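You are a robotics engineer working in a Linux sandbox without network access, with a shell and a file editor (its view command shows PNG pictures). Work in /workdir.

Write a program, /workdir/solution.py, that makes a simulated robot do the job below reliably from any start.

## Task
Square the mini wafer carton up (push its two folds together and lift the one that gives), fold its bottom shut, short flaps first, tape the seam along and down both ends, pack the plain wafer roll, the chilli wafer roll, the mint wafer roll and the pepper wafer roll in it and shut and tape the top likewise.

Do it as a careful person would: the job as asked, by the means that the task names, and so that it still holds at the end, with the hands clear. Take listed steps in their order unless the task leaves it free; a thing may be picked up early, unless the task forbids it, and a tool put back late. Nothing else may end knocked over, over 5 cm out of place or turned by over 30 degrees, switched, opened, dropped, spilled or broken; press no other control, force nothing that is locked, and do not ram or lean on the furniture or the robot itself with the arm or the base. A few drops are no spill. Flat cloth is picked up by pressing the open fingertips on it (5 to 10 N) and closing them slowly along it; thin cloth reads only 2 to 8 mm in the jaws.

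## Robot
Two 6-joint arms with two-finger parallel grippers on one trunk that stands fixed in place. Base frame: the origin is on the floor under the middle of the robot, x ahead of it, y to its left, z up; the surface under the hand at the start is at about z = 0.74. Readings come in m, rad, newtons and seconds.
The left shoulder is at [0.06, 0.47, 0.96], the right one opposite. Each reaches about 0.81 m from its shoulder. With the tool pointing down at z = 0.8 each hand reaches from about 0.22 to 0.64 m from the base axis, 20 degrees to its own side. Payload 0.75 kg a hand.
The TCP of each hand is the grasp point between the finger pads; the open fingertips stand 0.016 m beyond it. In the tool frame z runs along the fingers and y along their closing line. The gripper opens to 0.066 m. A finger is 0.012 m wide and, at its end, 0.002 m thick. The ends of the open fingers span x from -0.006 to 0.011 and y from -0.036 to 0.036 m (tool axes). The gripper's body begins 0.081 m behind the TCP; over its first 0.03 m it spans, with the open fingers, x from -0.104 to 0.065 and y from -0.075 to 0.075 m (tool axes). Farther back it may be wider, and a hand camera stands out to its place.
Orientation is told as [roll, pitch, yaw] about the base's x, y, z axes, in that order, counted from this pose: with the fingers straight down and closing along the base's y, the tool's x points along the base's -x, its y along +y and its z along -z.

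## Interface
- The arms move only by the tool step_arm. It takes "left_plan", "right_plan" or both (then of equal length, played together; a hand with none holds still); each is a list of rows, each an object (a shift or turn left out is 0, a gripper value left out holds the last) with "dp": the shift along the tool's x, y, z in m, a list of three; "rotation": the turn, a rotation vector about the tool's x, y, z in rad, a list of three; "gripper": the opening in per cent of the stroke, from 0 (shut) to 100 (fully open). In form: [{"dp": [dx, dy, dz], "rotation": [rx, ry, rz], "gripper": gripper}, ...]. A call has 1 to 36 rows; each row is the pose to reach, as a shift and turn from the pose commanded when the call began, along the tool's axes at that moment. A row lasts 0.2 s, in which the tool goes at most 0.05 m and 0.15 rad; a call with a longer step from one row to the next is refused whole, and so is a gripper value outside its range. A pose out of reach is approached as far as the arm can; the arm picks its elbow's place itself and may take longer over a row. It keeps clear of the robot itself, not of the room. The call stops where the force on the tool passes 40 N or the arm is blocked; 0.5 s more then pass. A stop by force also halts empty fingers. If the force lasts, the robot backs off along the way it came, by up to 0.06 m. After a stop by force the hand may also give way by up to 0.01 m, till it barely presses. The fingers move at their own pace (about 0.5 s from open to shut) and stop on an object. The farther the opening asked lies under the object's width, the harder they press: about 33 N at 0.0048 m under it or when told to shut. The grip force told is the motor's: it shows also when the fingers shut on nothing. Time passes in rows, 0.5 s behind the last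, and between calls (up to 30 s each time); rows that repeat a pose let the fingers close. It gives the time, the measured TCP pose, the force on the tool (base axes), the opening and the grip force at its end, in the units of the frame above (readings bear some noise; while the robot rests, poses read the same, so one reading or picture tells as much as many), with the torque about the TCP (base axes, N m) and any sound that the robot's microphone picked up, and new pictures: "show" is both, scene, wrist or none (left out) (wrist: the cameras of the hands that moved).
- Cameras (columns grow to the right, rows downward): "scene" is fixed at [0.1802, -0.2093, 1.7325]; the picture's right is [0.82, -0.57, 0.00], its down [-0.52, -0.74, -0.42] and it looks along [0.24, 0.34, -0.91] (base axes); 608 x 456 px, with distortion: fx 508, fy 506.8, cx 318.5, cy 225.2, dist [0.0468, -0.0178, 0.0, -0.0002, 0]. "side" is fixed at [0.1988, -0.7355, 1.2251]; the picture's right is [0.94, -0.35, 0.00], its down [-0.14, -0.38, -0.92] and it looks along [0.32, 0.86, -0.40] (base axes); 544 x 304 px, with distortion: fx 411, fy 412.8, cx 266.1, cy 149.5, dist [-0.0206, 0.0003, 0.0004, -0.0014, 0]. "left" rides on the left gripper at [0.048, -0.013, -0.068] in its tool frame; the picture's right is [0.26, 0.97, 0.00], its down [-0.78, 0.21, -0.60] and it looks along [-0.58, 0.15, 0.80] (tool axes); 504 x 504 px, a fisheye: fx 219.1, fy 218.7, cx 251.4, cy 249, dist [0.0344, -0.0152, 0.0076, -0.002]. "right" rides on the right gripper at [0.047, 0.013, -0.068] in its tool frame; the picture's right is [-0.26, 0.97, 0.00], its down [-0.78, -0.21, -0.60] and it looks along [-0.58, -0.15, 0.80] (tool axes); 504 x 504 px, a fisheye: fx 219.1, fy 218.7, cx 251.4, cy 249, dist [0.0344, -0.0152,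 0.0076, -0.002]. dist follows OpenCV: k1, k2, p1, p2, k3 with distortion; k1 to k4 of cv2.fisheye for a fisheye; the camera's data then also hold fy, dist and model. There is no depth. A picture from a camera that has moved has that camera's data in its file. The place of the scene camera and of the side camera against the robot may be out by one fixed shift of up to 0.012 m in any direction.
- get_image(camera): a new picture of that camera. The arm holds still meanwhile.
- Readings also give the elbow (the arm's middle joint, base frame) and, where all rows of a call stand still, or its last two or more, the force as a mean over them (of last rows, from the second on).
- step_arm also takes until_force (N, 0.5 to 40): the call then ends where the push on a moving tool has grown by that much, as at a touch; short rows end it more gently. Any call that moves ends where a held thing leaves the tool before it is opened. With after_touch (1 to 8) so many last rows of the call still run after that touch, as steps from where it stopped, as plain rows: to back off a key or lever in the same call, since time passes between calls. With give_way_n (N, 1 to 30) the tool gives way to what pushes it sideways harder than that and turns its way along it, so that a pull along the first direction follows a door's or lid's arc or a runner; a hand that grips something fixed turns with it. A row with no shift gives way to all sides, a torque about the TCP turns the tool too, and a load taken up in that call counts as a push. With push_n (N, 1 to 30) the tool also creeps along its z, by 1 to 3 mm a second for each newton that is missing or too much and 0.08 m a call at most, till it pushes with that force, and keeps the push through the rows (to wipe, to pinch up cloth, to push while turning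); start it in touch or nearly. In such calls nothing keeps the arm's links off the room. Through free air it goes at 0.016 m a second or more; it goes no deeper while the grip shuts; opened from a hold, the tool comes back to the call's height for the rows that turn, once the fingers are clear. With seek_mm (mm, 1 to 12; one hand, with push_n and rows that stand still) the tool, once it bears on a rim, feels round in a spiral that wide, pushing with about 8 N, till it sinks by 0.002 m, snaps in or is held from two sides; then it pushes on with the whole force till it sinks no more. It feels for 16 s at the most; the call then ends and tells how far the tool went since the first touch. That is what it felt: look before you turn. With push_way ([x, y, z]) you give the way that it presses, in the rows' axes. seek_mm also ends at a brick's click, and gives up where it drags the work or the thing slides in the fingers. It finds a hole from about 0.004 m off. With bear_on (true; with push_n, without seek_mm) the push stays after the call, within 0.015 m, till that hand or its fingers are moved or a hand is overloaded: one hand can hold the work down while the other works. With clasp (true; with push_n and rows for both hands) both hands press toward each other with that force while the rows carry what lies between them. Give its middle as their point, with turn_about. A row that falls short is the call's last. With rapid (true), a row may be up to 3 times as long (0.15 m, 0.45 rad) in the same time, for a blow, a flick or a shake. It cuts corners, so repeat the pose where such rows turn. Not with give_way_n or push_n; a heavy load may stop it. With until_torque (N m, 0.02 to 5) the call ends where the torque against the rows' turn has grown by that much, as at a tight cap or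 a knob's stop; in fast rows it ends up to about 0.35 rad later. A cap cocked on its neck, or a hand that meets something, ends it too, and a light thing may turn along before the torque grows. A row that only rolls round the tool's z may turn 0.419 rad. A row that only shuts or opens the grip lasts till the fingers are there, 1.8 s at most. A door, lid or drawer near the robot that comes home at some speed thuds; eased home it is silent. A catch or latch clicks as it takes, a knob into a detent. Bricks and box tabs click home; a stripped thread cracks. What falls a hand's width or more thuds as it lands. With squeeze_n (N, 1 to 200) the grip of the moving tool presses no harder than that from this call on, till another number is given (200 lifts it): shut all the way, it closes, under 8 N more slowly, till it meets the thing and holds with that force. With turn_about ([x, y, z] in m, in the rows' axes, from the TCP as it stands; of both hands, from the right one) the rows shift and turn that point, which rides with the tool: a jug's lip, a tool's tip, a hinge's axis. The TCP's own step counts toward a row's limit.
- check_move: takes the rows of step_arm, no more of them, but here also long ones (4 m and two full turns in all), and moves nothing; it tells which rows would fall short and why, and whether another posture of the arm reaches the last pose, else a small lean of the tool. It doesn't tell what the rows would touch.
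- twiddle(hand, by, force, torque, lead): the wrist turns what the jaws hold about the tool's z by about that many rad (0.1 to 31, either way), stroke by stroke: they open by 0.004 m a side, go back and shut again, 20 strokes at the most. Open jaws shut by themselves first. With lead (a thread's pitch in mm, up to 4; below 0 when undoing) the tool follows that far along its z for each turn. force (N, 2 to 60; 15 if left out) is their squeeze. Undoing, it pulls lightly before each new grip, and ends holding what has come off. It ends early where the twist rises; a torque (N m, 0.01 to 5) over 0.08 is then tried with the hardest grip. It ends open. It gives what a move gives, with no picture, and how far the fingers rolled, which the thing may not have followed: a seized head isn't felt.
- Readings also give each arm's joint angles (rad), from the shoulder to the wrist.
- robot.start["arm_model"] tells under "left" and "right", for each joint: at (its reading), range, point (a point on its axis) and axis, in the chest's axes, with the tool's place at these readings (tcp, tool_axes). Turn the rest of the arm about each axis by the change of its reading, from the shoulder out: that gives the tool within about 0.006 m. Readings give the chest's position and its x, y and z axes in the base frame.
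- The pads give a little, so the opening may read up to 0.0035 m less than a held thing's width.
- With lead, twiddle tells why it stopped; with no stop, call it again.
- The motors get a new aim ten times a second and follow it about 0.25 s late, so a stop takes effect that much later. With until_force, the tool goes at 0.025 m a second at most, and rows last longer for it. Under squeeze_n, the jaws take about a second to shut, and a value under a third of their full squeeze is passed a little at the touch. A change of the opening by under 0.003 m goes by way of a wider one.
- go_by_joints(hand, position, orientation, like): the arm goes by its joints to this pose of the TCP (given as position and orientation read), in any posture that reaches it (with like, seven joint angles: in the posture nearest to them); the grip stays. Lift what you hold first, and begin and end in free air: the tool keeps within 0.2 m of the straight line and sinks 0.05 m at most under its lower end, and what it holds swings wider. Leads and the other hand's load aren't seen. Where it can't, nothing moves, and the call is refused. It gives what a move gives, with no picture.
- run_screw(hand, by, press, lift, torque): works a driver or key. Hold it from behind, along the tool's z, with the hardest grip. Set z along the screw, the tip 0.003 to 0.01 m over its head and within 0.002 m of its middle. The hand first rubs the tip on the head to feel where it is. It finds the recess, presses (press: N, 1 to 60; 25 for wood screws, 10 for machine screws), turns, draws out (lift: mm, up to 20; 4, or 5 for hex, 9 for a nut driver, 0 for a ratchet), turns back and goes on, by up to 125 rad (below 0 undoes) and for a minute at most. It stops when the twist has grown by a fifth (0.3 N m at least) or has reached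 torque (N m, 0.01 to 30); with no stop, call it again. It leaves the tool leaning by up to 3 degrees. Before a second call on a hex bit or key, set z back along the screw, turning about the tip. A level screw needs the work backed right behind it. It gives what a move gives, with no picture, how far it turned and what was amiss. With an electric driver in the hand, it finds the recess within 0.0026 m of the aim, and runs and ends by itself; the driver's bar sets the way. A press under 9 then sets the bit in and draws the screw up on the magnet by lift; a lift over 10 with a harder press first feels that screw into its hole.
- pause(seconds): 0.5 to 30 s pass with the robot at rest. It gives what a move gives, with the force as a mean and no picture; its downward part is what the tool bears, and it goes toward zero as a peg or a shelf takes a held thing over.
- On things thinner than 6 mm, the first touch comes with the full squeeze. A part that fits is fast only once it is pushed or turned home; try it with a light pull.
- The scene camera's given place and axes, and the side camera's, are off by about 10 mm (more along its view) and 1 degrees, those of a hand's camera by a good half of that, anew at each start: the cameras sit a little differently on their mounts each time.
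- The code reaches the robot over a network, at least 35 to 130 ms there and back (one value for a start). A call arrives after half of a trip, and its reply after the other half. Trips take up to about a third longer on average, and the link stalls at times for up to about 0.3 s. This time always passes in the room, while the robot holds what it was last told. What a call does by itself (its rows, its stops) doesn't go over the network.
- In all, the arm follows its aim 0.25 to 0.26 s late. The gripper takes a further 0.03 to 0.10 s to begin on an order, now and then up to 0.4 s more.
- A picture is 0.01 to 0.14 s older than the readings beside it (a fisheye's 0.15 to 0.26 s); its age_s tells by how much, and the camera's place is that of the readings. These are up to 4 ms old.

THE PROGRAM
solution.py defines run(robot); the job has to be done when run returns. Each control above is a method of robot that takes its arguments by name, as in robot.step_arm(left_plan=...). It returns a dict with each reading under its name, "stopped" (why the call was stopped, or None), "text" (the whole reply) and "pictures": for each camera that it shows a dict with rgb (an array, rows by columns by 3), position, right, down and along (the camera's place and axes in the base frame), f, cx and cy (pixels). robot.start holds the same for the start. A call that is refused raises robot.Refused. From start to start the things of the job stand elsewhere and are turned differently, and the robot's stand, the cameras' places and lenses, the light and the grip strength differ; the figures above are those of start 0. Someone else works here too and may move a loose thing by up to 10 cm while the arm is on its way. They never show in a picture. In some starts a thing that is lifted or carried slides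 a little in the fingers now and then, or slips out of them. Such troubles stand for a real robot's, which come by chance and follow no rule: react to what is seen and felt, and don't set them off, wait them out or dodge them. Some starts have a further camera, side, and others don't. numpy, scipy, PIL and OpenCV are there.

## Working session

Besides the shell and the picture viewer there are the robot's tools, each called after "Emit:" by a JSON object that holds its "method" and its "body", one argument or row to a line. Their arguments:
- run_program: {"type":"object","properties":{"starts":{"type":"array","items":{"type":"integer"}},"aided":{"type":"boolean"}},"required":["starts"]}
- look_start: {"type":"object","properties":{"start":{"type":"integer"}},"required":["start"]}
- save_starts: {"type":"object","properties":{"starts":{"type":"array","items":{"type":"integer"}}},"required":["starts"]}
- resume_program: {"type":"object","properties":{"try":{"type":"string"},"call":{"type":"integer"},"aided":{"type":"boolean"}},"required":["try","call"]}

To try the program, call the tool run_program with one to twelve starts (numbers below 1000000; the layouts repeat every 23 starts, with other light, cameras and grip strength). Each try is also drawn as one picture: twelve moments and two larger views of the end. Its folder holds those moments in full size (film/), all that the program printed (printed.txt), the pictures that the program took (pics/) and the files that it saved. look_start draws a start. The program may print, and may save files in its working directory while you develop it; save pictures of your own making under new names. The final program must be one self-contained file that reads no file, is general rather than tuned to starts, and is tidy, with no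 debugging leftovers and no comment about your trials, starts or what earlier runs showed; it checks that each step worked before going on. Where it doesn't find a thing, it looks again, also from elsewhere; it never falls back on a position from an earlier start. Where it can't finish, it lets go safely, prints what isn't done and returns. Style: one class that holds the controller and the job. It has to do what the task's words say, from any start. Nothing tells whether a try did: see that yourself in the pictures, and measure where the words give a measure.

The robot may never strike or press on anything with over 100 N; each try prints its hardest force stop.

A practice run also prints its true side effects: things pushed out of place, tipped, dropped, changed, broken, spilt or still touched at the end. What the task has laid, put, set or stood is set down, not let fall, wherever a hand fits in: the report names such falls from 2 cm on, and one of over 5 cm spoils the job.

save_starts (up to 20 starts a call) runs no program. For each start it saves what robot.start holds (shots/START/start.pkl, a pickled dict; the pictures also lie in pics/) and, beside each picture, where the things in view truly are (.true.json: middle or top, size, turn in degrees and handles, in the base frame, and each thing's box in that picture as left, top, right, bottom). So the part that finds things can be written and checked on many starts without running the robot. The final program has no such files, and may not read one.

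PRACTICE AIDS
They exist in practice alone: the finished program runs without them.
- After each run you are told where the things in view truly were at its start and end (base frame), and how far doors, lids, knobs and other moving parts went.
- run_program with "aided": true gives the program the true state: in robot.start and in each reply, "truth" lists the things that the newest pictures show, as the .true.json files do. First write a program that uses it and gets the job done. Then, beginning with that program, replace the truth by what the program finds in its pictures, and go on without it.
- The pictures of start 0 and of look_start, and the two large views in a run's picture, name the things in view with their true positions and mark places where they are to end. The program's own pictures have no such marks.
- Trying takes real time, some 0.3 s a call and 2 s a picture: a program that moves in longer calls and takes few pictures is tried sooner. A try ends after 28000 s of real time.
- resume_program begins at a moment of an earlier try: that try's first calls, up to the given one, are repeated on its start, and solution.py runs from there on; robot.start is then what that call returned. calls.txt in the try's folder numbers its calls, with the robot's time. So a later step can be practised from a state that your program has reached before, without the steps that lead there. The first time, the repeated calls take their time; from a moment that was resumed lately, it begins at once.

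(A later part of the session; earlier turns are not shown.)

```bash
cd /workdir; ls; ls dev; ls runs | tail -40; cat dev/lib.py
```

```text
__pycache__
dev
pics
runs
shots
solution.py
start0
tmp
an1.py
an2.py
cam.py
e1.py
e2.py
geo.py
lib.py
m.py
mk.py
mk.sh
ov.py
003_start7
004_start15
005_start15
006_start15
007_start15
008_start15
009_start15
010_start15
010_start8
011_start12
011_start9
012_start15
013_start15
014_start15
015_start15
016_start15
017_start15
018_start15
019_start15
020_start15
021_start15
022_start15
023_start15
024_start15
025_start15
026_start15
027_start15
028_start15
029_start15
030_start15
031_start15
032_start15
033_start15
import math, time, json, pickle, os
import numpy as np, cv2
from scipy.spatial.transform import Rotation as Rot, Slerp
np.set_printoptions(precision=4, suppress=True, linewidth=160)
R0 = np.diag([-1.0, 1.0, -1.0])
def rpy(r, p, y): return Rot.from_euler('xyz', [r, p, y]).as_matrix() @ R0
def rpyd(r, p, y): return rpy(*np.radians([r, p, y]))
def to_rpy(R): return Rot.from_matrix(R @ R0.T).as_euler('xyz')
def unit(v): v = np.array(v, float); return v / np.linalg.norm(v)
def frame(z, x=None, y=None):
    z = unit(z)
    if x is not None:
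        x = unit(np.array(x, float) - z * np.dot(x, z)); y = np.cross(z, x)
    else:
        y = unit(np.array(y, float) - z * np.dot(y, z)); x = np.cross(y, z)
    return np.column_stack([x, y, z])
def rv(R): return Rot.from_matrix(R).as_rotvec()
def rot(v): return Rot.from_rotvec(np.array(v, float)).as_matrix()
HANDS = ('left', 'right')

UP, FORE, HANDLEN, BEND = 0.3059, 0.3, 0.1997, 0.1974
QLO = np.array([-3.054, -1.815, 0.035, -3.054, -1.832, -3.054]); QHI = np.array([3.054, 1.221, 3.106, 3.054, 2.199, 3.054])
SH = np.array([0.06, -0.47, 0.96]); MIR = np.diag([1.0, -1.0, 1.0])
def Rz(a): c, s = math.cos(a), math.sin(a); return np.array([[c, -s, 0], [s, c, 0], [0, 0, 1.0]])
def Ry(a): c, s = math.cos(a), math.sin(a); return np.array([[c, 0, s], [0, 1.0, 0], [-s, 0, c]])
def Rx(a): c, s = math.cos(a), math.sin(a); return np.array([[1.0, 0, 0], [0, c, -s], [0, s, c]])
def fk(h, q, full=False):
    el = SH + Rz(q[0]) @ Ry(q[1] + BEND)[:, 2] * UP
    F = Rz(q[0]) @ Ry(q[1] + q[2]); w = el + F[:, 2] * FORE
    R = F @ Rz(q[3]) @ Ry(q[4]) @ Rz(q[5]); p = w + R[:, 2] * HANDLEN
    if h == 'left': p, R, el, w = MIR @ p, MIR @ R @ MIR, MIR @ el, MIR @ w
    return (p, R, el, w) if full else (p, R)
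def ik(h, p, R, near=None, flip=None):
    p = np.array(p, float)
    if h == 'left': p, R = MIR @ p, MIR @ R @ MIR
    w = p - R[:, 2] * HANDLEN - SH; d = np.linalg.norm(w)
    c = (d * d - UP * UP - FORE * FORE) / (2 * UP * FORE)
    if c > 1: return None
    e = math.acos(c); q0 = math.atan2(w[1], w[0])
    a = math.atan2(math.hypot(w[0], w[1]), w[2]) - math.atan2(FORE * math.sin(e), UP + FORE * c)
    W = (Rz(q0) @ Ry(a + e)).T @ R
    q4 = math.acos(np.clip(W[2, 2], -1, 1)); q3 = math.atan2(W[1, 2], W[0, 2]); q5 = math.atan2(W[2, 1], -W[2, 0])
    wrap = lambda v: (v + math.pi) % (2 * math.pi) - math.pi
    S = [np.array([q0, a - BEND, e + BEND, q3, q4, q5]), np.array([q0, a - BEND, e + BEND, wrap(q3 + math.pi), -q4, wrap(q5 + math.pi)])]
    if near is None: return S[1 if flip else 0]
    for q in S: q[3:] = near[3:] + wrap(q[3:] - near[3:])
    return min(S, key=lambda q: np.abs(q - near).sum())
def margin(q): return -1 if q is None else min((q - QLO).min(), (QHI - q).min())
def jac(h, q):
    p, R = fk(h, q); J = np.zeros((6, 6))
    for j in range(6):
        d = np.zeros(6); d[j] = 1e-5; p2, R2 = fk(h, q + d); J[:3, j] = (p2 - p) / 1e-5; J[3:, j] = rv(R2 @ R.T) / 1e-5
    return J
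def lag(q, way):
    g = UP * math.sin(q[1] + BEND) + 0.6 * FORE * math.sin(q[1] + q[2]) + 0.01
    up = np.array([3.2, 1.2 - 14 * g, 3.4, 3, 3.5, 3.3]); dn = np.array([-2.9, -15 - 82 * g, -13.6, -3, -3.7, -3.3])
    return ((up + dn) / 2 + way * (up - dn) / 2) / 1000
KJ=np.array([150,230,220,55,75,10.0])
class X:
    strict = True
    def __init__(s, robot):
        s.r = robot; s.last = robot.start; s.n = 0; s.moved = HANDS
        s.raw = {h: s.meas(h) for h in HANDS}; s.cmd = dict(s.raw)
        s.ff = {h: np.zeros(3) for h in HANDS}; s.qd = {h: s.q(h) for h in HANDS}; s.way = {h: np.zeros(6) for h in HANDS}
    def save(s): return {k: getattr(s, k) for k in ('raw', 'cmd', 'qd', 'way')}
    def mark(s, name): pickle.dump((s.n, s.save()), open(f'mark_{name}.pkl', 'wb')); print('MARK', name, s.n)
    def meas(s, h): return np.array(s.last[h + '_position']), rpy(*s.last[h + '_orientation'])
    def q(s, h): return np.delete(np.array(s.last[h + '_joint angles']), 2)
    def sync(s, h):
        s.raw[h] = s.meas(h); s.cmd[h] = s.meas(h); s.qd[h] = s.q(h); s.ff[h] = np.zeros(3)
    def rep(s, tag='', hands=None):
        L = s.last; o = f"#{s.n} {tag}" + (f" STOP={L['stopped'][:90]}" if L['stopped'] else '')
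        for h in hands or s.moved:
            p, R = s.meas(h); cp, cR = s.cmd[h]
            f = lambda v, k: ','.join(f'{a:.{k}f}' for a in v)
            o += f" |{h[0]} {f(p*1000,0)} e={f((p-cp)*1000,0)} eR={f(np.degrees(rv(R@cR.T)),0)} F={f(L.get(h+'_mean force', L[h+'_wrist_force']),0)} g={L[h+'_finger_gap']*1000:.1f}/{L[h+'_finger_force']:.0f}"
        extra = [l for l in L['text'].split('\n') if l and not l.startswith(('left_', 'right_', 'chest', 'time', 'left joints', 'right joints', 'stops so far', 'stopped'))]
        if extra: o += '\n   T: ' + ' | '.join(extra)[:400]
        print(o)
    def log(s, tag):
        L = s.last
        with open('log.jsonl', 'a') as f:
            f.write(json.dumps({'n': s.n, 'tag': tag, 't': L['time'], 'stop': L['stopped'], **{h: {'q': s.q(h).tolist(), 'qd': s.qd[h].tolist(), 'way': s.way[h].tolist(), 'ff': s.ff[h].tolist(), 'raw': [s.raw[h][0].tolist(), s.raw[h][1].tolist()], 'F': L[h + '_wrist_force'], 'M': L[h + '_moment'], 'g': L[h + '_finger_gap'], 'gf': L[h + '_finger_force']} for h in HANDS}}) + '\n')
    def path(s, paths, tag='', fl=None, fr=None, ramp=None, **kw):
        F0 = dict(s.ff); F1 = {h: F0[h] if f is None else np.array(f, float) for h, f in (('left', fl), ('right', fr))}; s.ff = dict(F1)
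        n = max(len(v) for v in paths.values()); s.moved = list(paths); rows = []
        st = {h: (s.raw[h], s.cmd[h], s.qd[h], s.way[h], None) for h in paths}
        for k in range(n):
            nx = {}; m = 1
            for h, P in paths.items():
                e = P[min(k, len(P) - 1)]; q0 = st[h][2]; q = ik(h, e[0], e[1], q0)
                if margin(q) < 0 or np.abs(q - q0).max() > 0.7:
                    raise RuntimeError(f'reach {tag} {h} row {k}/{n} p={e[0]} q={q} from {q0}')
                way = np.clip(st[h][3] + (q - q0) / 0.002, -1, 1); f = F0[h] + (F1[h] - F0[h]) * min(1, (k + 1) / (ramp or n)); raw = fk(h, q + lag(q, way) + (jac(h, q)[:3].T @ f / KJ if f.any() else 0))
                nx[h] = (raw, (np.array(e[0]), e[1]), q, way, e[2] if len(e) > 2 else None)
                m = max(m, math.ceil(np.linalg.norm(raw[0] - st[h][0][0]) / 0.049), math.ceil(np.linalg.norm(rv(raw[1] @ st[h][0][1].T)) / 0.147))
            sub = {h: s.line(st[h][0], nx[h][0], m) for h in paths}
            for j in range(m): rows.append({h: (sub[h][j],) + nx[h][1:] for h in paths})
            st = nx
        for a in range(0, len(rows), 36):
            args = {}; chunk = rows[a:a + 36]
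            for h in paths:
                p0, Ra = s.raw[h]; out = []
                for r in chunk:
                    (p, R), g = r[h][0], r[h][4]
                    row = {'dp': [float(v) for v in Ra.T @ (p - p0)], 'rotation': [float(v) for v in rv(Ra.T @ R)]}
                    if g is not None: row['gripper'] = float(g)
                    out.append(row)
                args[h + '_plan'] = out; s.raw[h], s.cmd[h], s.qd[h], s.way[h] = chunk[-1][h][:4]
            s.last = s.r.step_arm(**args, **kw); s.n += 1
            if s.last['stopped']:
                s.rep(tag)
                for h in paths: s.sync(h)
                s.log(tag)
                return s.last
        s.log(tag)
        if tag: s.rep(tag)
        return s.last
    def line(s, a, b, n):
        w = rv(b[1] @ a[1].T)
        return [(a[0] + (b[0] - a[0]) * k / n, rot(w * k / n) @ a[1]) for k in range(1, n + 1)]
    def go(s, left=None, right=None, v=0.03, w=0.1, gl=None, gr=None, hold=0, tag='', rows=1, **kw):
        T = {}
        for h, t, g in (('left', left, gl), ('right', right, gr)):
            if t is None and g is None: continue
            if t is None: t = (None, None)
            if isinstance(t, tuple): t = [t]
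            cur = s.cmd[h]; L = []
            for e in t:
                cur = (cur[0] if e[0] is None else np.array(e[0], float), cur[1] if e[1] is None else e[1]); L.append(cur)
            T[h] = L
        m = max(len(L) for L in T.values()); P = {h: [] for h in T}; cur = {h: s.cmd[h] for h in T}
        for k in range(m):
            nx = {h: L[min(k, len(L) - 1)] for h, L in T.items()}
            n = max(max(rows, math.ceil(np.linalg.norm(nx[h][0] - cur[h][0]) / v - 1e-6), math.ceil(np.linalg.norm(rv(nx[h][1] @ cur[h][1].T)) / w)) for h in T)
            for h in T: P[h] += s.line(cur[h], nx[h], n)
            cur = nx
        for h, g in (('left', gl), ('right', gr)):
            if h in P: P[h] = [(p, R, g) for p, R in P[h] + [P[h][-1]] * hold]
        kw.setdefault('ramp', max(1, max(len(v) for v in P.values()) - hold))
        return s.path(P, tag=tag, **kw)
    def by(s, left=None, right=None, **kw):
        return s.go(left=None if left is None else (s.cmd['left'][0] + left, None), right=None if right is None else (s.cmd['right'][0] + right, None), **kw)
    def swing(s, left=None, right=None, gl=None, gr=None, hold=0, tag='', flip=None, **kw):
        Q = {}
        for h, t in (('left', left), ('right', right)):
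            if t is None: continue
            b = ik(h, t[0], t[1], flip=flip)
            if margin(b) < 0: raise RuntimeError(f'reach {tag} {h} {b}')
            Q[h] = (s.qd[h], b)
        n = 2
        while True:
            P = {h: [fk(h, a + (b - a) * k / n) for k in range(n + 1)] for h, (a, b) in Q.items()}
            if all(np.linalg.norm(u[0] - v[0]) < 0.045 and np.linalg.norm(rv(u[1].T @ v[1])) < 0.14 for L in P.values() for u, v in zip(L, L[1:])) and max(np.abs(a - b).max() for a, b in Q.values()) / n < 0.25: break
            n += 1
        G = {'left': gl, 'right': gr}
        return s.path({h: [(p, R, G[h]) for p, R in L[1:] + [L[-1]] * hold] for h, L in P.items()}, tag=tag, **kw)
    def joints(s, h, p, R, tag='', flip=None):
        q = ik(h, p, R, flip=flip); way = np.sign(q - s.q(h)); raw = fk(h, q + lag(q, way))
        s.last = s.r.go_by_joints(hand=h, position=[float(v) for v in raw[0]], orientation=[float(v) for v in to_rpy(raw[1])], like=[float(v) for v in np.insert(q, 2, 0)])
        s.cmd[h] = (np.array(p, float), R); s.raw[h] = raw; s.qd[h] = q; s.way[h] = way; s.n += 1; s.moved = [h]; s.log(tag)
        if tag: s.rep(tag)
    def pic(s, *cams):
        out = {}
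        for c in cams:
            r = s.r.get_image(camera=c); s.n += 1; out[c] = r['pictures'][c]; s.img = r
        return out
    def truth(s, tag='', cams=('scene', 'side'), show=('C',)):
        T = {}
        for c in cams:
            r = s.r.get_image(camera=c); s.n += 1
            L = r.get('truth', []); L = L['things'] if isinstance(L, dict) else L
            for t in L: T[t['name'].replace('mini wafer carton', 'C')] = t
        s.T = T
        a = lambda n: f"{T[n]['now']:g}" if n in T else '?'
        o = f"#{s.n} {tag} walls r/b/l " + '/'.join(a(f'C {w} wall') for w in ('right', 'back', 'left'))
        for e in ('bottom', 'top'): o += f" {e} f/b/l/r " + '/'.join(a(f'C {w} {e} flap') for w in ('front', 'back', 'left', 'right'))
        for n in show:
            if n in T: t = T[n]; o += f" | {n} {t.get('centre', t.get('top'))} yaw {t.get('yaw')} tilt {t.get('tilt')}"
        print(o)
        with open('truth.jsonl', 'a') as f: f.write(json.dumps({'n': s.n, 'tag': tag, 'T': T}) + '\n')
        return T

def tipto(tip, R): return (np.array(tip,float) - R[:,2]*0.016, R)
def sd(a): return math.sin(math.radians(a))
def cd(a): return math.cos(math.radians(a))

Z = np.array([0, 0, 1.0]); EX = np.array([1.0, 0, 0]); EY = np.array([0, 1.0, 0])
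def resume(x, blob):
    import base64
    n, st = pickle.loads(base64.b64decode(blob)); x.n = n
    for k, v in st.items(): setattr(x, k, v)
def gunpose(P,u,psi,ag=0.04,gam=0):
    u=unit(u); a=-Z*cd(psi)-u*sd(psi); b=-u*cd(psi)+Z*sd(psi); c=np.cross(a,b)
    return np.array(P)-(0.231-ag)*a+0.030*b,frame(-c*cd(gam)+a*sd(gam),y=b)
def guntruth(x,cams=('right',)):
    for c in cams:
        r=x.r.get_image(camera=c); x.n+=1; L=r.get('truth',[]); L=L['things'] if isinstance(L,dict) else L
        for t in L:
            if 'tape' in t['name'] and (c==cams[0] or 'gun' not in t['name']): print('  ',c,*[v for k,v in t.items() if k not in ('box','size')], 'psi', round(-11.2-math.degrees(math.atan2(t['handles'][0][0]-t['centre'][0],t['handles'][0][2]-t['centre'][2])),1) if 'handles' in t else '')
def tool(t): return frame([0,sd(t),-cd(t)], x=[-1,0,0])
def poke(xc,y,t,g,z=0.74):
    s=np.sign(t); t=abs(t); w=g/2+0.002
    return tipto([xc,y-s*w*cd(t),z+w*sd(t)],tool(s*t))
def boxpose(T):
    c=np.array(T['C']['centre']); b=np.array(T['C back wall']['centre']); yaw=T['C']['yaw']
    return (c+b)/2,yaw
def az(a): return np.array([cd(a), sd(a), 0.0])
def boxc(T, near=150):
    c=np.array(T['C']['centre']); yaw=T['C']['yaw']; ex=az(yaw); n=np.cross(Z,ex)
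    ref=T['C inside']['top'] if 'C inside' in T else T['C back wall']['centre']
    if n@(np.array(ref)-c)<0: n=-n
    th=[T[k]['now'] if 'back' not in k else 180-T[k]['now'] for k in ('C right wall','C left wall','C back wall') if k in T]; th=th[0] if th else 90
    C=c+0.074*(cd(th)*ex+sd(th)*n); C[2]=c[2]+0.035 if c[2]>0.82 else c[2]+0.041
    return C,(yaw-near+90)%180-90+near
def endpose(C,a,side,th,tau,rho,g,tip,outer=False):
    e=az(a); w=az(a-90); X=-side*e
    w1=w*cd(tau)+Z*sd(tau); Z1=Z*cd(tau)-w*sd(tau)
    z=X*sd(th)-Z1*cd(th); up=X*cd(th)+Z1*sd(th); o=w1*cd(rho)+up*sd(rho); R=frame(z,x=up*cd(rho)-w1*sd(rho))
    P=C-X*(0.122-tip[0])+w*(0.074-tip[1])+Z*tip[2]
    return tipto(P+o*(g/2+0.001)*(-1 if outer else 1),R)
def gpath(x,fn,keys,n=3,**kw):
    K=[np.array(k,float) for k in keys]; L=[K[0]]+[a+(b-a)*j/n for a,b in zip(K,K[1:]) for j in range(1,n+1)]+[K[-1]]*kw.pop('hold',1)
    return x.path({h:[fn(h,k) for k in L] for h in kw.pop('hands',HANDS)},**kw)
def rimpose(C,a,side,th,tau,rho,g,s,u,z):
    e=az(a); w=az(a-90); X=-side*e
    w1=w*cd(tau)+Z*sd(tau); Z1=Z*cd(tau)-w*sd(tau)
    d=X*sd(th)-Z1*cd(th); up=X*cd(th)+Z1*sd(th); o=w1*cd(rho)+up*sd(rho); R=frame(d,x=up*cd(rho)-w1*sd(rho))
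    P=C-X*(0.122-s)+w*(0.074-u)+Z*(0.002+z)
    return tipto(P+d*0.036+R[:,0]*0.0108+o*(g/2+0.0117),R)
```

```bash
cd /workdir; cat dev/mk.py; cat dev/e1.py; cat dev/geo.py; cat dev/ov.py; cat dev/cam.py; cat dev/m.py
```

```text
#!/usr/bin/env python3
"""mk.py exp.py [run call]"""
import sys,json,pickle,base64,glob,subprocess,numpy as np
sys.path.insert(0,'/workdir/dev')
from lib import fk,HANDS
src=open('/workdir/dev/lib.py').read()+open(sys.argv[1]).read()
if len(sys.argv)>2:
    run=glob.glob(f'/workdir/runs/{int(sys.argv[2]):03d}_*')[0]; L=[json.loads(l) for l in open(run+'/log.jsonl')]
    n=int(sys.argv[3]); e=[e for e in L if e['n']<=n][-1]
    st={'ff':{h:np.array(e[h].get('ff',[0,0,0]),float) for h in HANDS},'raw':{h:(np.array(e[h]['raw'][0]),np.array(e[h]['raw'][1])) for h in HANDS},'cmd':{h:fk(h,np.array(e[h]['qd'])) for h in HANDS},'qd':{h:np.array(e[h]['qd']) for h in HANDS},'way':{h:np.array(e[h]['way']) for h in HANDS}}
    src+="\nBLOB='"+base64.b64encode(pickle.dumps((n,st))).decode()+"'\n"; print(run,n,e['n'],e['tag'],e['stop'])
open('/workdir/solution.py','w').write(src); compile(src,'s','exec'); subprocess.run('date')
import os,io,contextlib,traceback
import lib
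class Mock:
    class Refused(Exception): pass
    def __init__(s):
        s.start=pickle.load(open('/workdir/shots/15/start.pkl','rb')); s.T=[]
        if len(sys.argv)>2 and os.path.exists(run+'/truth.jsonl'):
            D={}
            for l in open(run+'/truth.jsonl'):
                e=json.loads(l)
                if e['n']<=n: D.update(e['T'])
            s.T=list(D.values())
        if os.environ.get('T'): exec(os.environ['T'],{'T':{t['name'].replace('mini wafer carton','C'):t for t in s.T}})
    def step_arm(s,**k): return s.start
    go_by_joints=pause=step_arm
    def get_image(s,camera): return {'pictures':s.start['pictures'],'truth':s.T}
os.chdir('/tmp'); ns={}; exec(compile(src,'solution.py','exec'),ns)
try:
    with contextlib.redirect_stdout(io.StringIO()): ns['run'](Mock())
    print('dry run ok')
except Exception as e: print('DRY FAIL',repr(e)[:300], traceback.extract_tb(e.__traceback__)[1].lineno-open('/workdir/dev/lib.py').read().count('\n'))
def run(robot):
    x = X(robot); resume(x,BLOB)
    C,a=np.array([0.366,-0.063,0.889]),91
    def fo(h,k): return endpose(C,a,-1,k[0],k[1],k[2],k[3],[0.043,k[4],k[5]],True)+(k[3]/0.066*100,)
    print(x.cmd['right'][0],fo('right',[54,39,35,.03,0.041,.024])[0])
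    K=[[54,39,35,.03,0.041,.024],[50,27,22,.042,0.041,.023],[45,10,8,.062,0.042,.021],[42,0,0,.066,0.043,.019]]
    gpath(x,fo,K,n=4,hands=['right'],fr=[0,0,-4],ramp=3,tag='open'); x.truth()
    gpath(x,fo,[K[-1],[42,-3,0,0.066,0.046,0.005]],n=4,hands=['right'],fr=[0,0,-15],tag='flat'); x.truth()
    x.by(left=[0,0.05,0.08],fl=[0,0,0],ramp=1,tag='off'); x.truth(cams=('side',))
import numpy as np
def boxpts(x,y,z,n=(3,3,3)):
    return np.array([[a,b,c] for a in np.linspace(*x,n[0]) for b in np.linspace(*y,n[1]) for c in np.linspace(*z,n[2])])
def finger(sg,g,n=24):
    P=[]
    for L in np.linspace(0,0.09,n):
        w=0.006+0.135*L; t=min(0.002+0.27*L,0.026)
        for a in (-w,0,w):
            for b in (0,t): P.append([a,sg*(g/2+b),0.016-L])
    return np.array(P)
RAIL=boxpts((-0.03,0.03),(-0.075,0.075),(-0.111,-0.081),(4,16,3))
D405=boxpts((-0.104,-0.03),(-0.022,0.022),(-0.125,-0.081),(8,4,4))
FISH=boxpts((0.03,0.065),(-0.026,0.026),(-0.09,-0.062),(4,4,3))
MOTOR=boxpts((-0.03,0.03),(-0.03,0.03),(-0.2,-0.111),(3,3,6))
BODY=np.vstack([RAIL,D405,FISH,MOTOR])
def hand(g): return np.vstack([finger(1,g),finger(-1,g),BODY])
def rectdist(P,o,e1,l1,e2,l2):
    """distance of points from rectangle o+a e1+b e2, a in l1, b in l2"""
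    d=P-o; a=np.clip(d@e1,*l1); b=np.clip(d@e2,*l2)
    return np.linalg.norm(d-a[:,None]*e1-b[:,None]*e2,axis=1)
#!/usr/bin/env python3
"""ov.py run n pic[:crop] ... overlays the read fingers and true flap edges"""
import sys,json,glob; sys.path.insert(0,'/workdir/dev')
from cam import *; from lib import *
def state(run,n):
    L=[json.loads(l) for l in open(run+'/log.jsonl')]; e=[e for e in L if e['n']<=n][-1]
    T={}
    for l in open(run+'/truth.jsonl'):
        t=json.loads(l)
        if n<t['n']<=n+2: T.update(t['T'])
    return e,T
def draw(run,n,f,crop,sc=3):
    c=load(f); e,T=state(run,n); x0,y0,x1,y1=crop
    im=cv2.resize(c['rgb'][y0:y1,x0:x1,::-1],None,fx=sc,fy=sc,interpolation=cv2.INTER_CUBIC)
    pt=lambda P: tuple(int(v) for v in (proj(c,P)+0.5-[x0,y0])*sc)
    for h in HANDS:
        p,R=fk(h,np.array(e[h]['q'])); g=e[h]['g']
        for sg in (1,-1):
            cv2.line(im,pt(p+R@[0,sg*g/2,0.016]),pt(p+R@[0,sg*g/2,-0.03]),(0,255,0),1); cv2.circle(im,pt(p+R@[0,sg*g/2,0.016]),3,(0,255,0),1)
    for k,t in T.items():
        if 'flap' in k:
            pv=np.array(t['pivot']); ce=np.array(t['centre']); ax=unit(t['axis']); d=ce-pv; d-=ax*(d@ax); hw=0.117 if ('front' in k or 'back' in k) else 0.0695
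            Q=[ce+a*ax*hw+b*unit(d)*0.036 for a,b in ((1,1),(1,-1),(-1,-1),(-1,1))]
            if ce[2]>0.8:
                for i in range(4): cv2.line(im,pt(Q[i]),pt(Q[i-1]),(255,255,0),1)
    return im
if __name__=='__main__':
    ims=[]
    for a in sys.argv[1:]:
        r,n,f,cr=a.split(':'); run=glob.glob(f'/workdir/runs/{int(r):03d}_*')[0]
        ims.append(draw(run,int(n),f'{run}/pics/{f}.png',list(map(int,cr.split(',')))))
    h=max(i.shape[0] for i in ims); cv2.imwrite('/workdir/tmp/a.png',np.hstack([np.pad(i,((0,h-i.shape[0]),(0,0),(0,0))) for i in ims]))
import json,cv2,numpy as np
def load(f):
    c=json.load(open(f[:-4]+'.json')); c['rgb']=cv2.imread(f)[:,:,::-1].copy(); return c
def proj(c,P):
    P=np.asarray(P,float); d=P-np.array(c['position']); X=d@np.array(c['right']);Y=d@np.array(c['down']);Z=d@np.array(c['along']); k=c['dist']
    if c['model']=='fisheye':
        r=np.hypot(X,Y)+1e-12; t=np.arctan2(r,Z); t2=t*t; td=t*(1+t2*(k[0]+t2*(k[1]+t2*(k[2]+t2*k[3])))); td=np.where(t>1.5,9,td); x=X/r*td;y=Y/r*td
    else:
        x=X/Z;y=Y/Z;r2=x*x+y*y; g=1+r2*(k[0]+r2*(k[1]+r2*k[4])); x,y=x*g+2*k[2]*x*y+k[3]*(r2+2*x*x),y*g+k[2]*(r2+2*y*y)+2*k[3]*x*y
    return np.stack([c['f']*x+c['cx'],c['fy']*y+c['cy']],-1)
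def ray(c,u,v):
    p=np.array([[[(u-c['cx'])/c['f'],(v-c['cy'])/c['fy']]]],float)
    if c['model']=='fisheye':
        x,y=p[0,0]; td=np.hypot(x,y)+1e-12; t=td;k=c['dist']
        for _ in range(20): t2=t*t; t=td/(1+t2*(k[0]+t2*(k[1]+t2*(k[2]+t2*k[3]))))
        d=np.array([x/td*np.sin(t),y/td*np.sin(t),np.cos(t)])
    else:
        q=cv2.undistortPoints(p,np.eye(3),np.array(c['dist'],float))[0,0]; d=np.array([q[0],q[1],1]); d/=np.linalg.norm(d)
    return np.column_stack([c['right'],c['down'],c['along']])@d
def hit(c,u,v,z):
    d=ray(c,u,v); o=np.array(c['position']); return o+d*(z-o[2])/d[2]
def rect(c,o,eu,ev,w,h,res):
    U,V=np.meshgrid(np.arange(w),np.arange(h)); P=np.array(o)+U[...,None]*res*np.array(eu)+V[...,None]*res*np.array(ev)
    uv=proj(c,P).astype(np.float32); return cv2.remap(c['rgb'],uv[...,0],uv[...,1],cv2.INTER_CUBIC)
def top(c,x0,x1,y0,y1,z,res,grid=0.02):
    im=rect(c,[x1,y1,z],[0,-1,0],[-1,0,0],int((y1-y0)/res),int((x1-x0)/res),res)[:,:,::-1].copy()
    if grid:
        for x in np.arange(np.ceil(x0/grid)*grid,x1,grid):
            r=min(im.shape[0]-1,int((x1-x)/res)); im[r,::4]=(255,255,0); cv2.putText(im,f'{x:.2f}',(2,r-2),0,0.35,(0,255,255),1)
        for y in np.arange(np.ceil(y0/grid)*grid,y1,grid):
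            r=min(im.shape[1]-1,int((y1-y)/res)); im[::4,r]=(255,255,0); cv2.putText(im,f'{y:.2f}',(r+1,10),0,0.35,(0,255,255),1)
    return im
#!/usr/bin/env python3
"""m.py out cols scale file[:x0,y0,x1,y1] ..."""
import sys,cv2,numpy as np,os
out,cols,sc=sys.argv[1],int(sys.argv[2]),float(sys.argv[3]); ims=[]
for a in sys.argv[4:]:
    f,_,c=a.partition(':'); im=cv2.imread(f)
    if c: x0,y0,x1,y1=map(int,c.split(',')); im=im[y0:y1,x0:x1]
    im=cv2.resize(im,None,fx=sc,fy=sc,interpolation=cv2.INTER_CUBIC if sc>1 else cv2.INTER_AREA)
    cv2.putText(im,os.path.basename(f)[:-4],(4,16),0,0.5,(0,255,255),1); ims.append(im)
h=max(i.shape[0] for i in ims);w=max(i.shape[1] for i in ims); rows=(len(ims)+cols-1)//cols
M=np.zeros((rows*h,cols*w,3),np.uint8)
for k,i in enumerate(ims): M[(k//cols)*h:(k//cols)*h+i.shape[0],(k%cols)*w:(k%cols)*w+i.shape[1]]=i
cv2.imwrite(out,M)
```

View /workdir/start0/pics/000_scene.png

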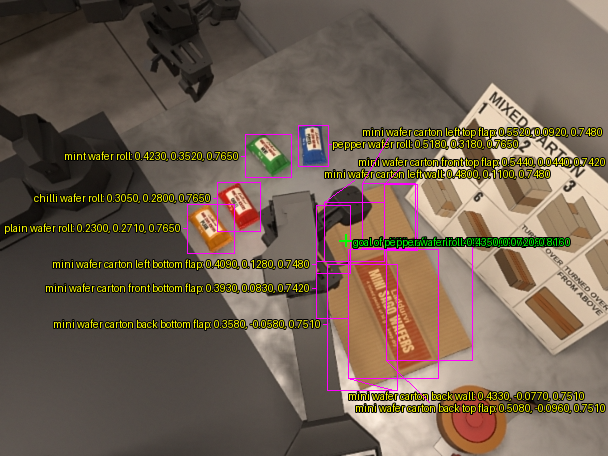

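```bash
cd /workdir; ls runs/033_start15 runs/033_start15/pics runs/033_start15/film; cat runs/033_start15/printed.txt; cat shots/15/pics/*scene.true.json | head -c 7000
```

```text
runs/033_start15:
calls.txt
film
film.png
log.jsonl
pics
printed.txt
solution.py
truth.jsonl

runs/033_start15/film:
00_92s.png
01_92s.png
02_100s.png
03_100s.png
04_106s.png
05_106s.png
06_110s.png
07_110s.png
08_112s.png
09_112s.png
10_114s.png
11_114s.png

runs/033_start15/pics:
091_side.json
091_side.png
093_scene.json
093_scene.png
094_side.json
094_side.png
096_scene.json
096_scene.png
097_side.json
097_side.png
099_side.json
099_side.png
[ 0.3959 -0.1541  0.9069] [ 0.3893 -0.1599  0.9063]
#67 open |r 369,-155,922 e=5,-2,2 eR=0,-1,0 F=0,-2,5 g=65.9/1
#69  walls r/b/l 92.5/87.5/92.5 bottom f/b/l/r -1.4/34.5/107.9/97.6 top f/b/l/r 4/?/0/-0 | C [0.274, -0.06, 0.854] yaw -96.0 tilt 90
#70 flat |r 370,-156,915 e=7,-3,8 eR=0,-3,-0 F=3,-2,18 g=65.9/0
#72  walls r/b/l 92.5/87.5/92.5 bottom f/b/l/r -1.4/44.9/107.9/97.4 top f/b/l/r 4.7/?/0/-0 | C [0.273, -0.06, 0.854] yaw -96.0 tilt 90
#73 off |l 346,95,972 e=1,1,-1 eR=0,0,-0 F=3,-2,-1 g=0.0/0
#74  walls r/b/l 90.5/89.5/90.5 bottom f/b/l/r -1.3/26.2/84.7/83.9 top f/b/l/r ?/-2.2/0/-0 | C [0.267, -0.046, 0.854] yaw -100.0 tilt 90
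{"time_s": 0.0, "things": [{"name": "mini wafer carton", "centre": [0.365, 0.032, 0.742], "size": [0.24, 0.081, 0.004], "yaw": -90.0, "tilt": 0, "foot_top_z": [0.74, 0.743]}, {"name": "plain wafer roll", "centre": [0.25, 0.27, 0.765], "size": [0.102, 0.052, 0.05], "yaw": -88.0, "tilt": 0, "foot_top_z": [0.74, 0.79], "box": [194, 296, 257, 334]}, {"name": "mini wafer carton inside", "top": [0.33, 0.032, 0.816], "size": [0.228, 0.133], "yaw": -90.0}, {"name": "chilli wafer roll", "centre": [0.336, 0.262, 0.765], "size": [0.102, 0.052, 0.05], "yaw": -93.0, "tilt": 0, "foot_top_z": [0.74, 0.79], "box": [199, 249, 261, 280]}, {"name": "mint wafer roll", "centre": [0.422, 0.27, 0.765], "size": [0.102, 0.052, 0.05], "yaw": -89.0, "tilt": 0, "foot_top_z": [0.74, 0.79], "box": [196, 203, 255, 234]}, {"name": "pepper wafer roll", "centre": [0.508, 0.262, 0.765], "size": [0.102, 0.052, 0.05], "yaw": -92.0, "tilt": 0, "foot_top_z": [0.74, 0.79], "box": [201, 160, 259, 189]}, {"name": "mini wafer carton front bottom flap", "centre": [0.287, 0.032, 0.742], "handles": [[0.259, 0.071, 0.742]], "moves": "turns", "axis": [0.0, 1.0, 0.0], "pivot": [0.324, 0.032, 0.742], "now": 0.0, "shut_open": [90.0, 0.0], "box": [298, 267, 437, 314]}, {"name": "mini wafer carton back bottom flap", "centre": [0.287, -0.112, 0.751], "handles": [[0.259, -0.151, 0.751]], "moves": "turns", "axis": [0.0, -1.0, 0.0], "pivot": [0.324, -0.112, 0.751], "now": 0.0, "shut_open": [90.0, 0.0], "box": [381, 258, 525, 308]}, {"name": "mini wafer carton left bottom flap", "centre": [0.291, 0.08, 0.748], "handles": [[0.263, 0.057, 0.749]], "moves": "turns", "axis": [0.0, -1.0, 0.03], "pivot": [0.328, 0.08, 0.748], "now": 0.0, "shut_open": [90.0, 0.0], "box": [297, 263, 381, 311]}, {"name": "mini wafer carton back wall", "centre":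 [0.365, -0.112, 0.751], "moves": "turns", "axis": [-1.0, 0.0, 0.0], "pivot": [0.365, -0.232, 0.749], "now": 178.0, "shut_open": [90.0, 0.0], "box": [374, 214, 519, 267]}, {"name": "mini wafer carton left wall", "centre": [0.365, 0.08, 0.748], "moves": "turns", "axis": [-1.0, 0.0, 0.0], "pivot": [0.365, 0.008, 0.749], "now": 2.0, "shut_open": [90.0, 0.0], "box": [293, 224, 379, 269]}, {"name": "mini wafer carton front top flap", "centre": [0.443, 0.032, 0.742], "handles": [[0.471, 0.032, 0.742]], "moves": "turns", "axis": [0.0, -1.0, 0.0], "pivot": [0.406, 0.032, 0.742], "now": 0.0, "shut_open": [90.0, 0.0], "box": [293, 188, 376, 224]}, {"name": "mini wafer carton back top flap", "centre": [0.443, -0.112, 0.751], "handles": [[0.471, -0.112, 0.751]], "moves": "turns", "axis": [0.0, 1.0, 0.0], "pivot": [0.406, -0.112, 0.751], "now": 0.0, "shut_open": [90.0, 0.0], "box": [375, 182, 508, 222]}, {"name": "mini wafer carton left top flap", "centre": [0.439, 0.08, 0.748], "handles": [[0.467, 0.08, 0.748]], "moves": "turns", "axis": [0.0, 1.0, -0.03], "pivot": [0.402, 0.08, 0.748], "now": 0.0, "shut_open": [90.0, 0.0], "box": [293, 187, 373, 229]}]}
```

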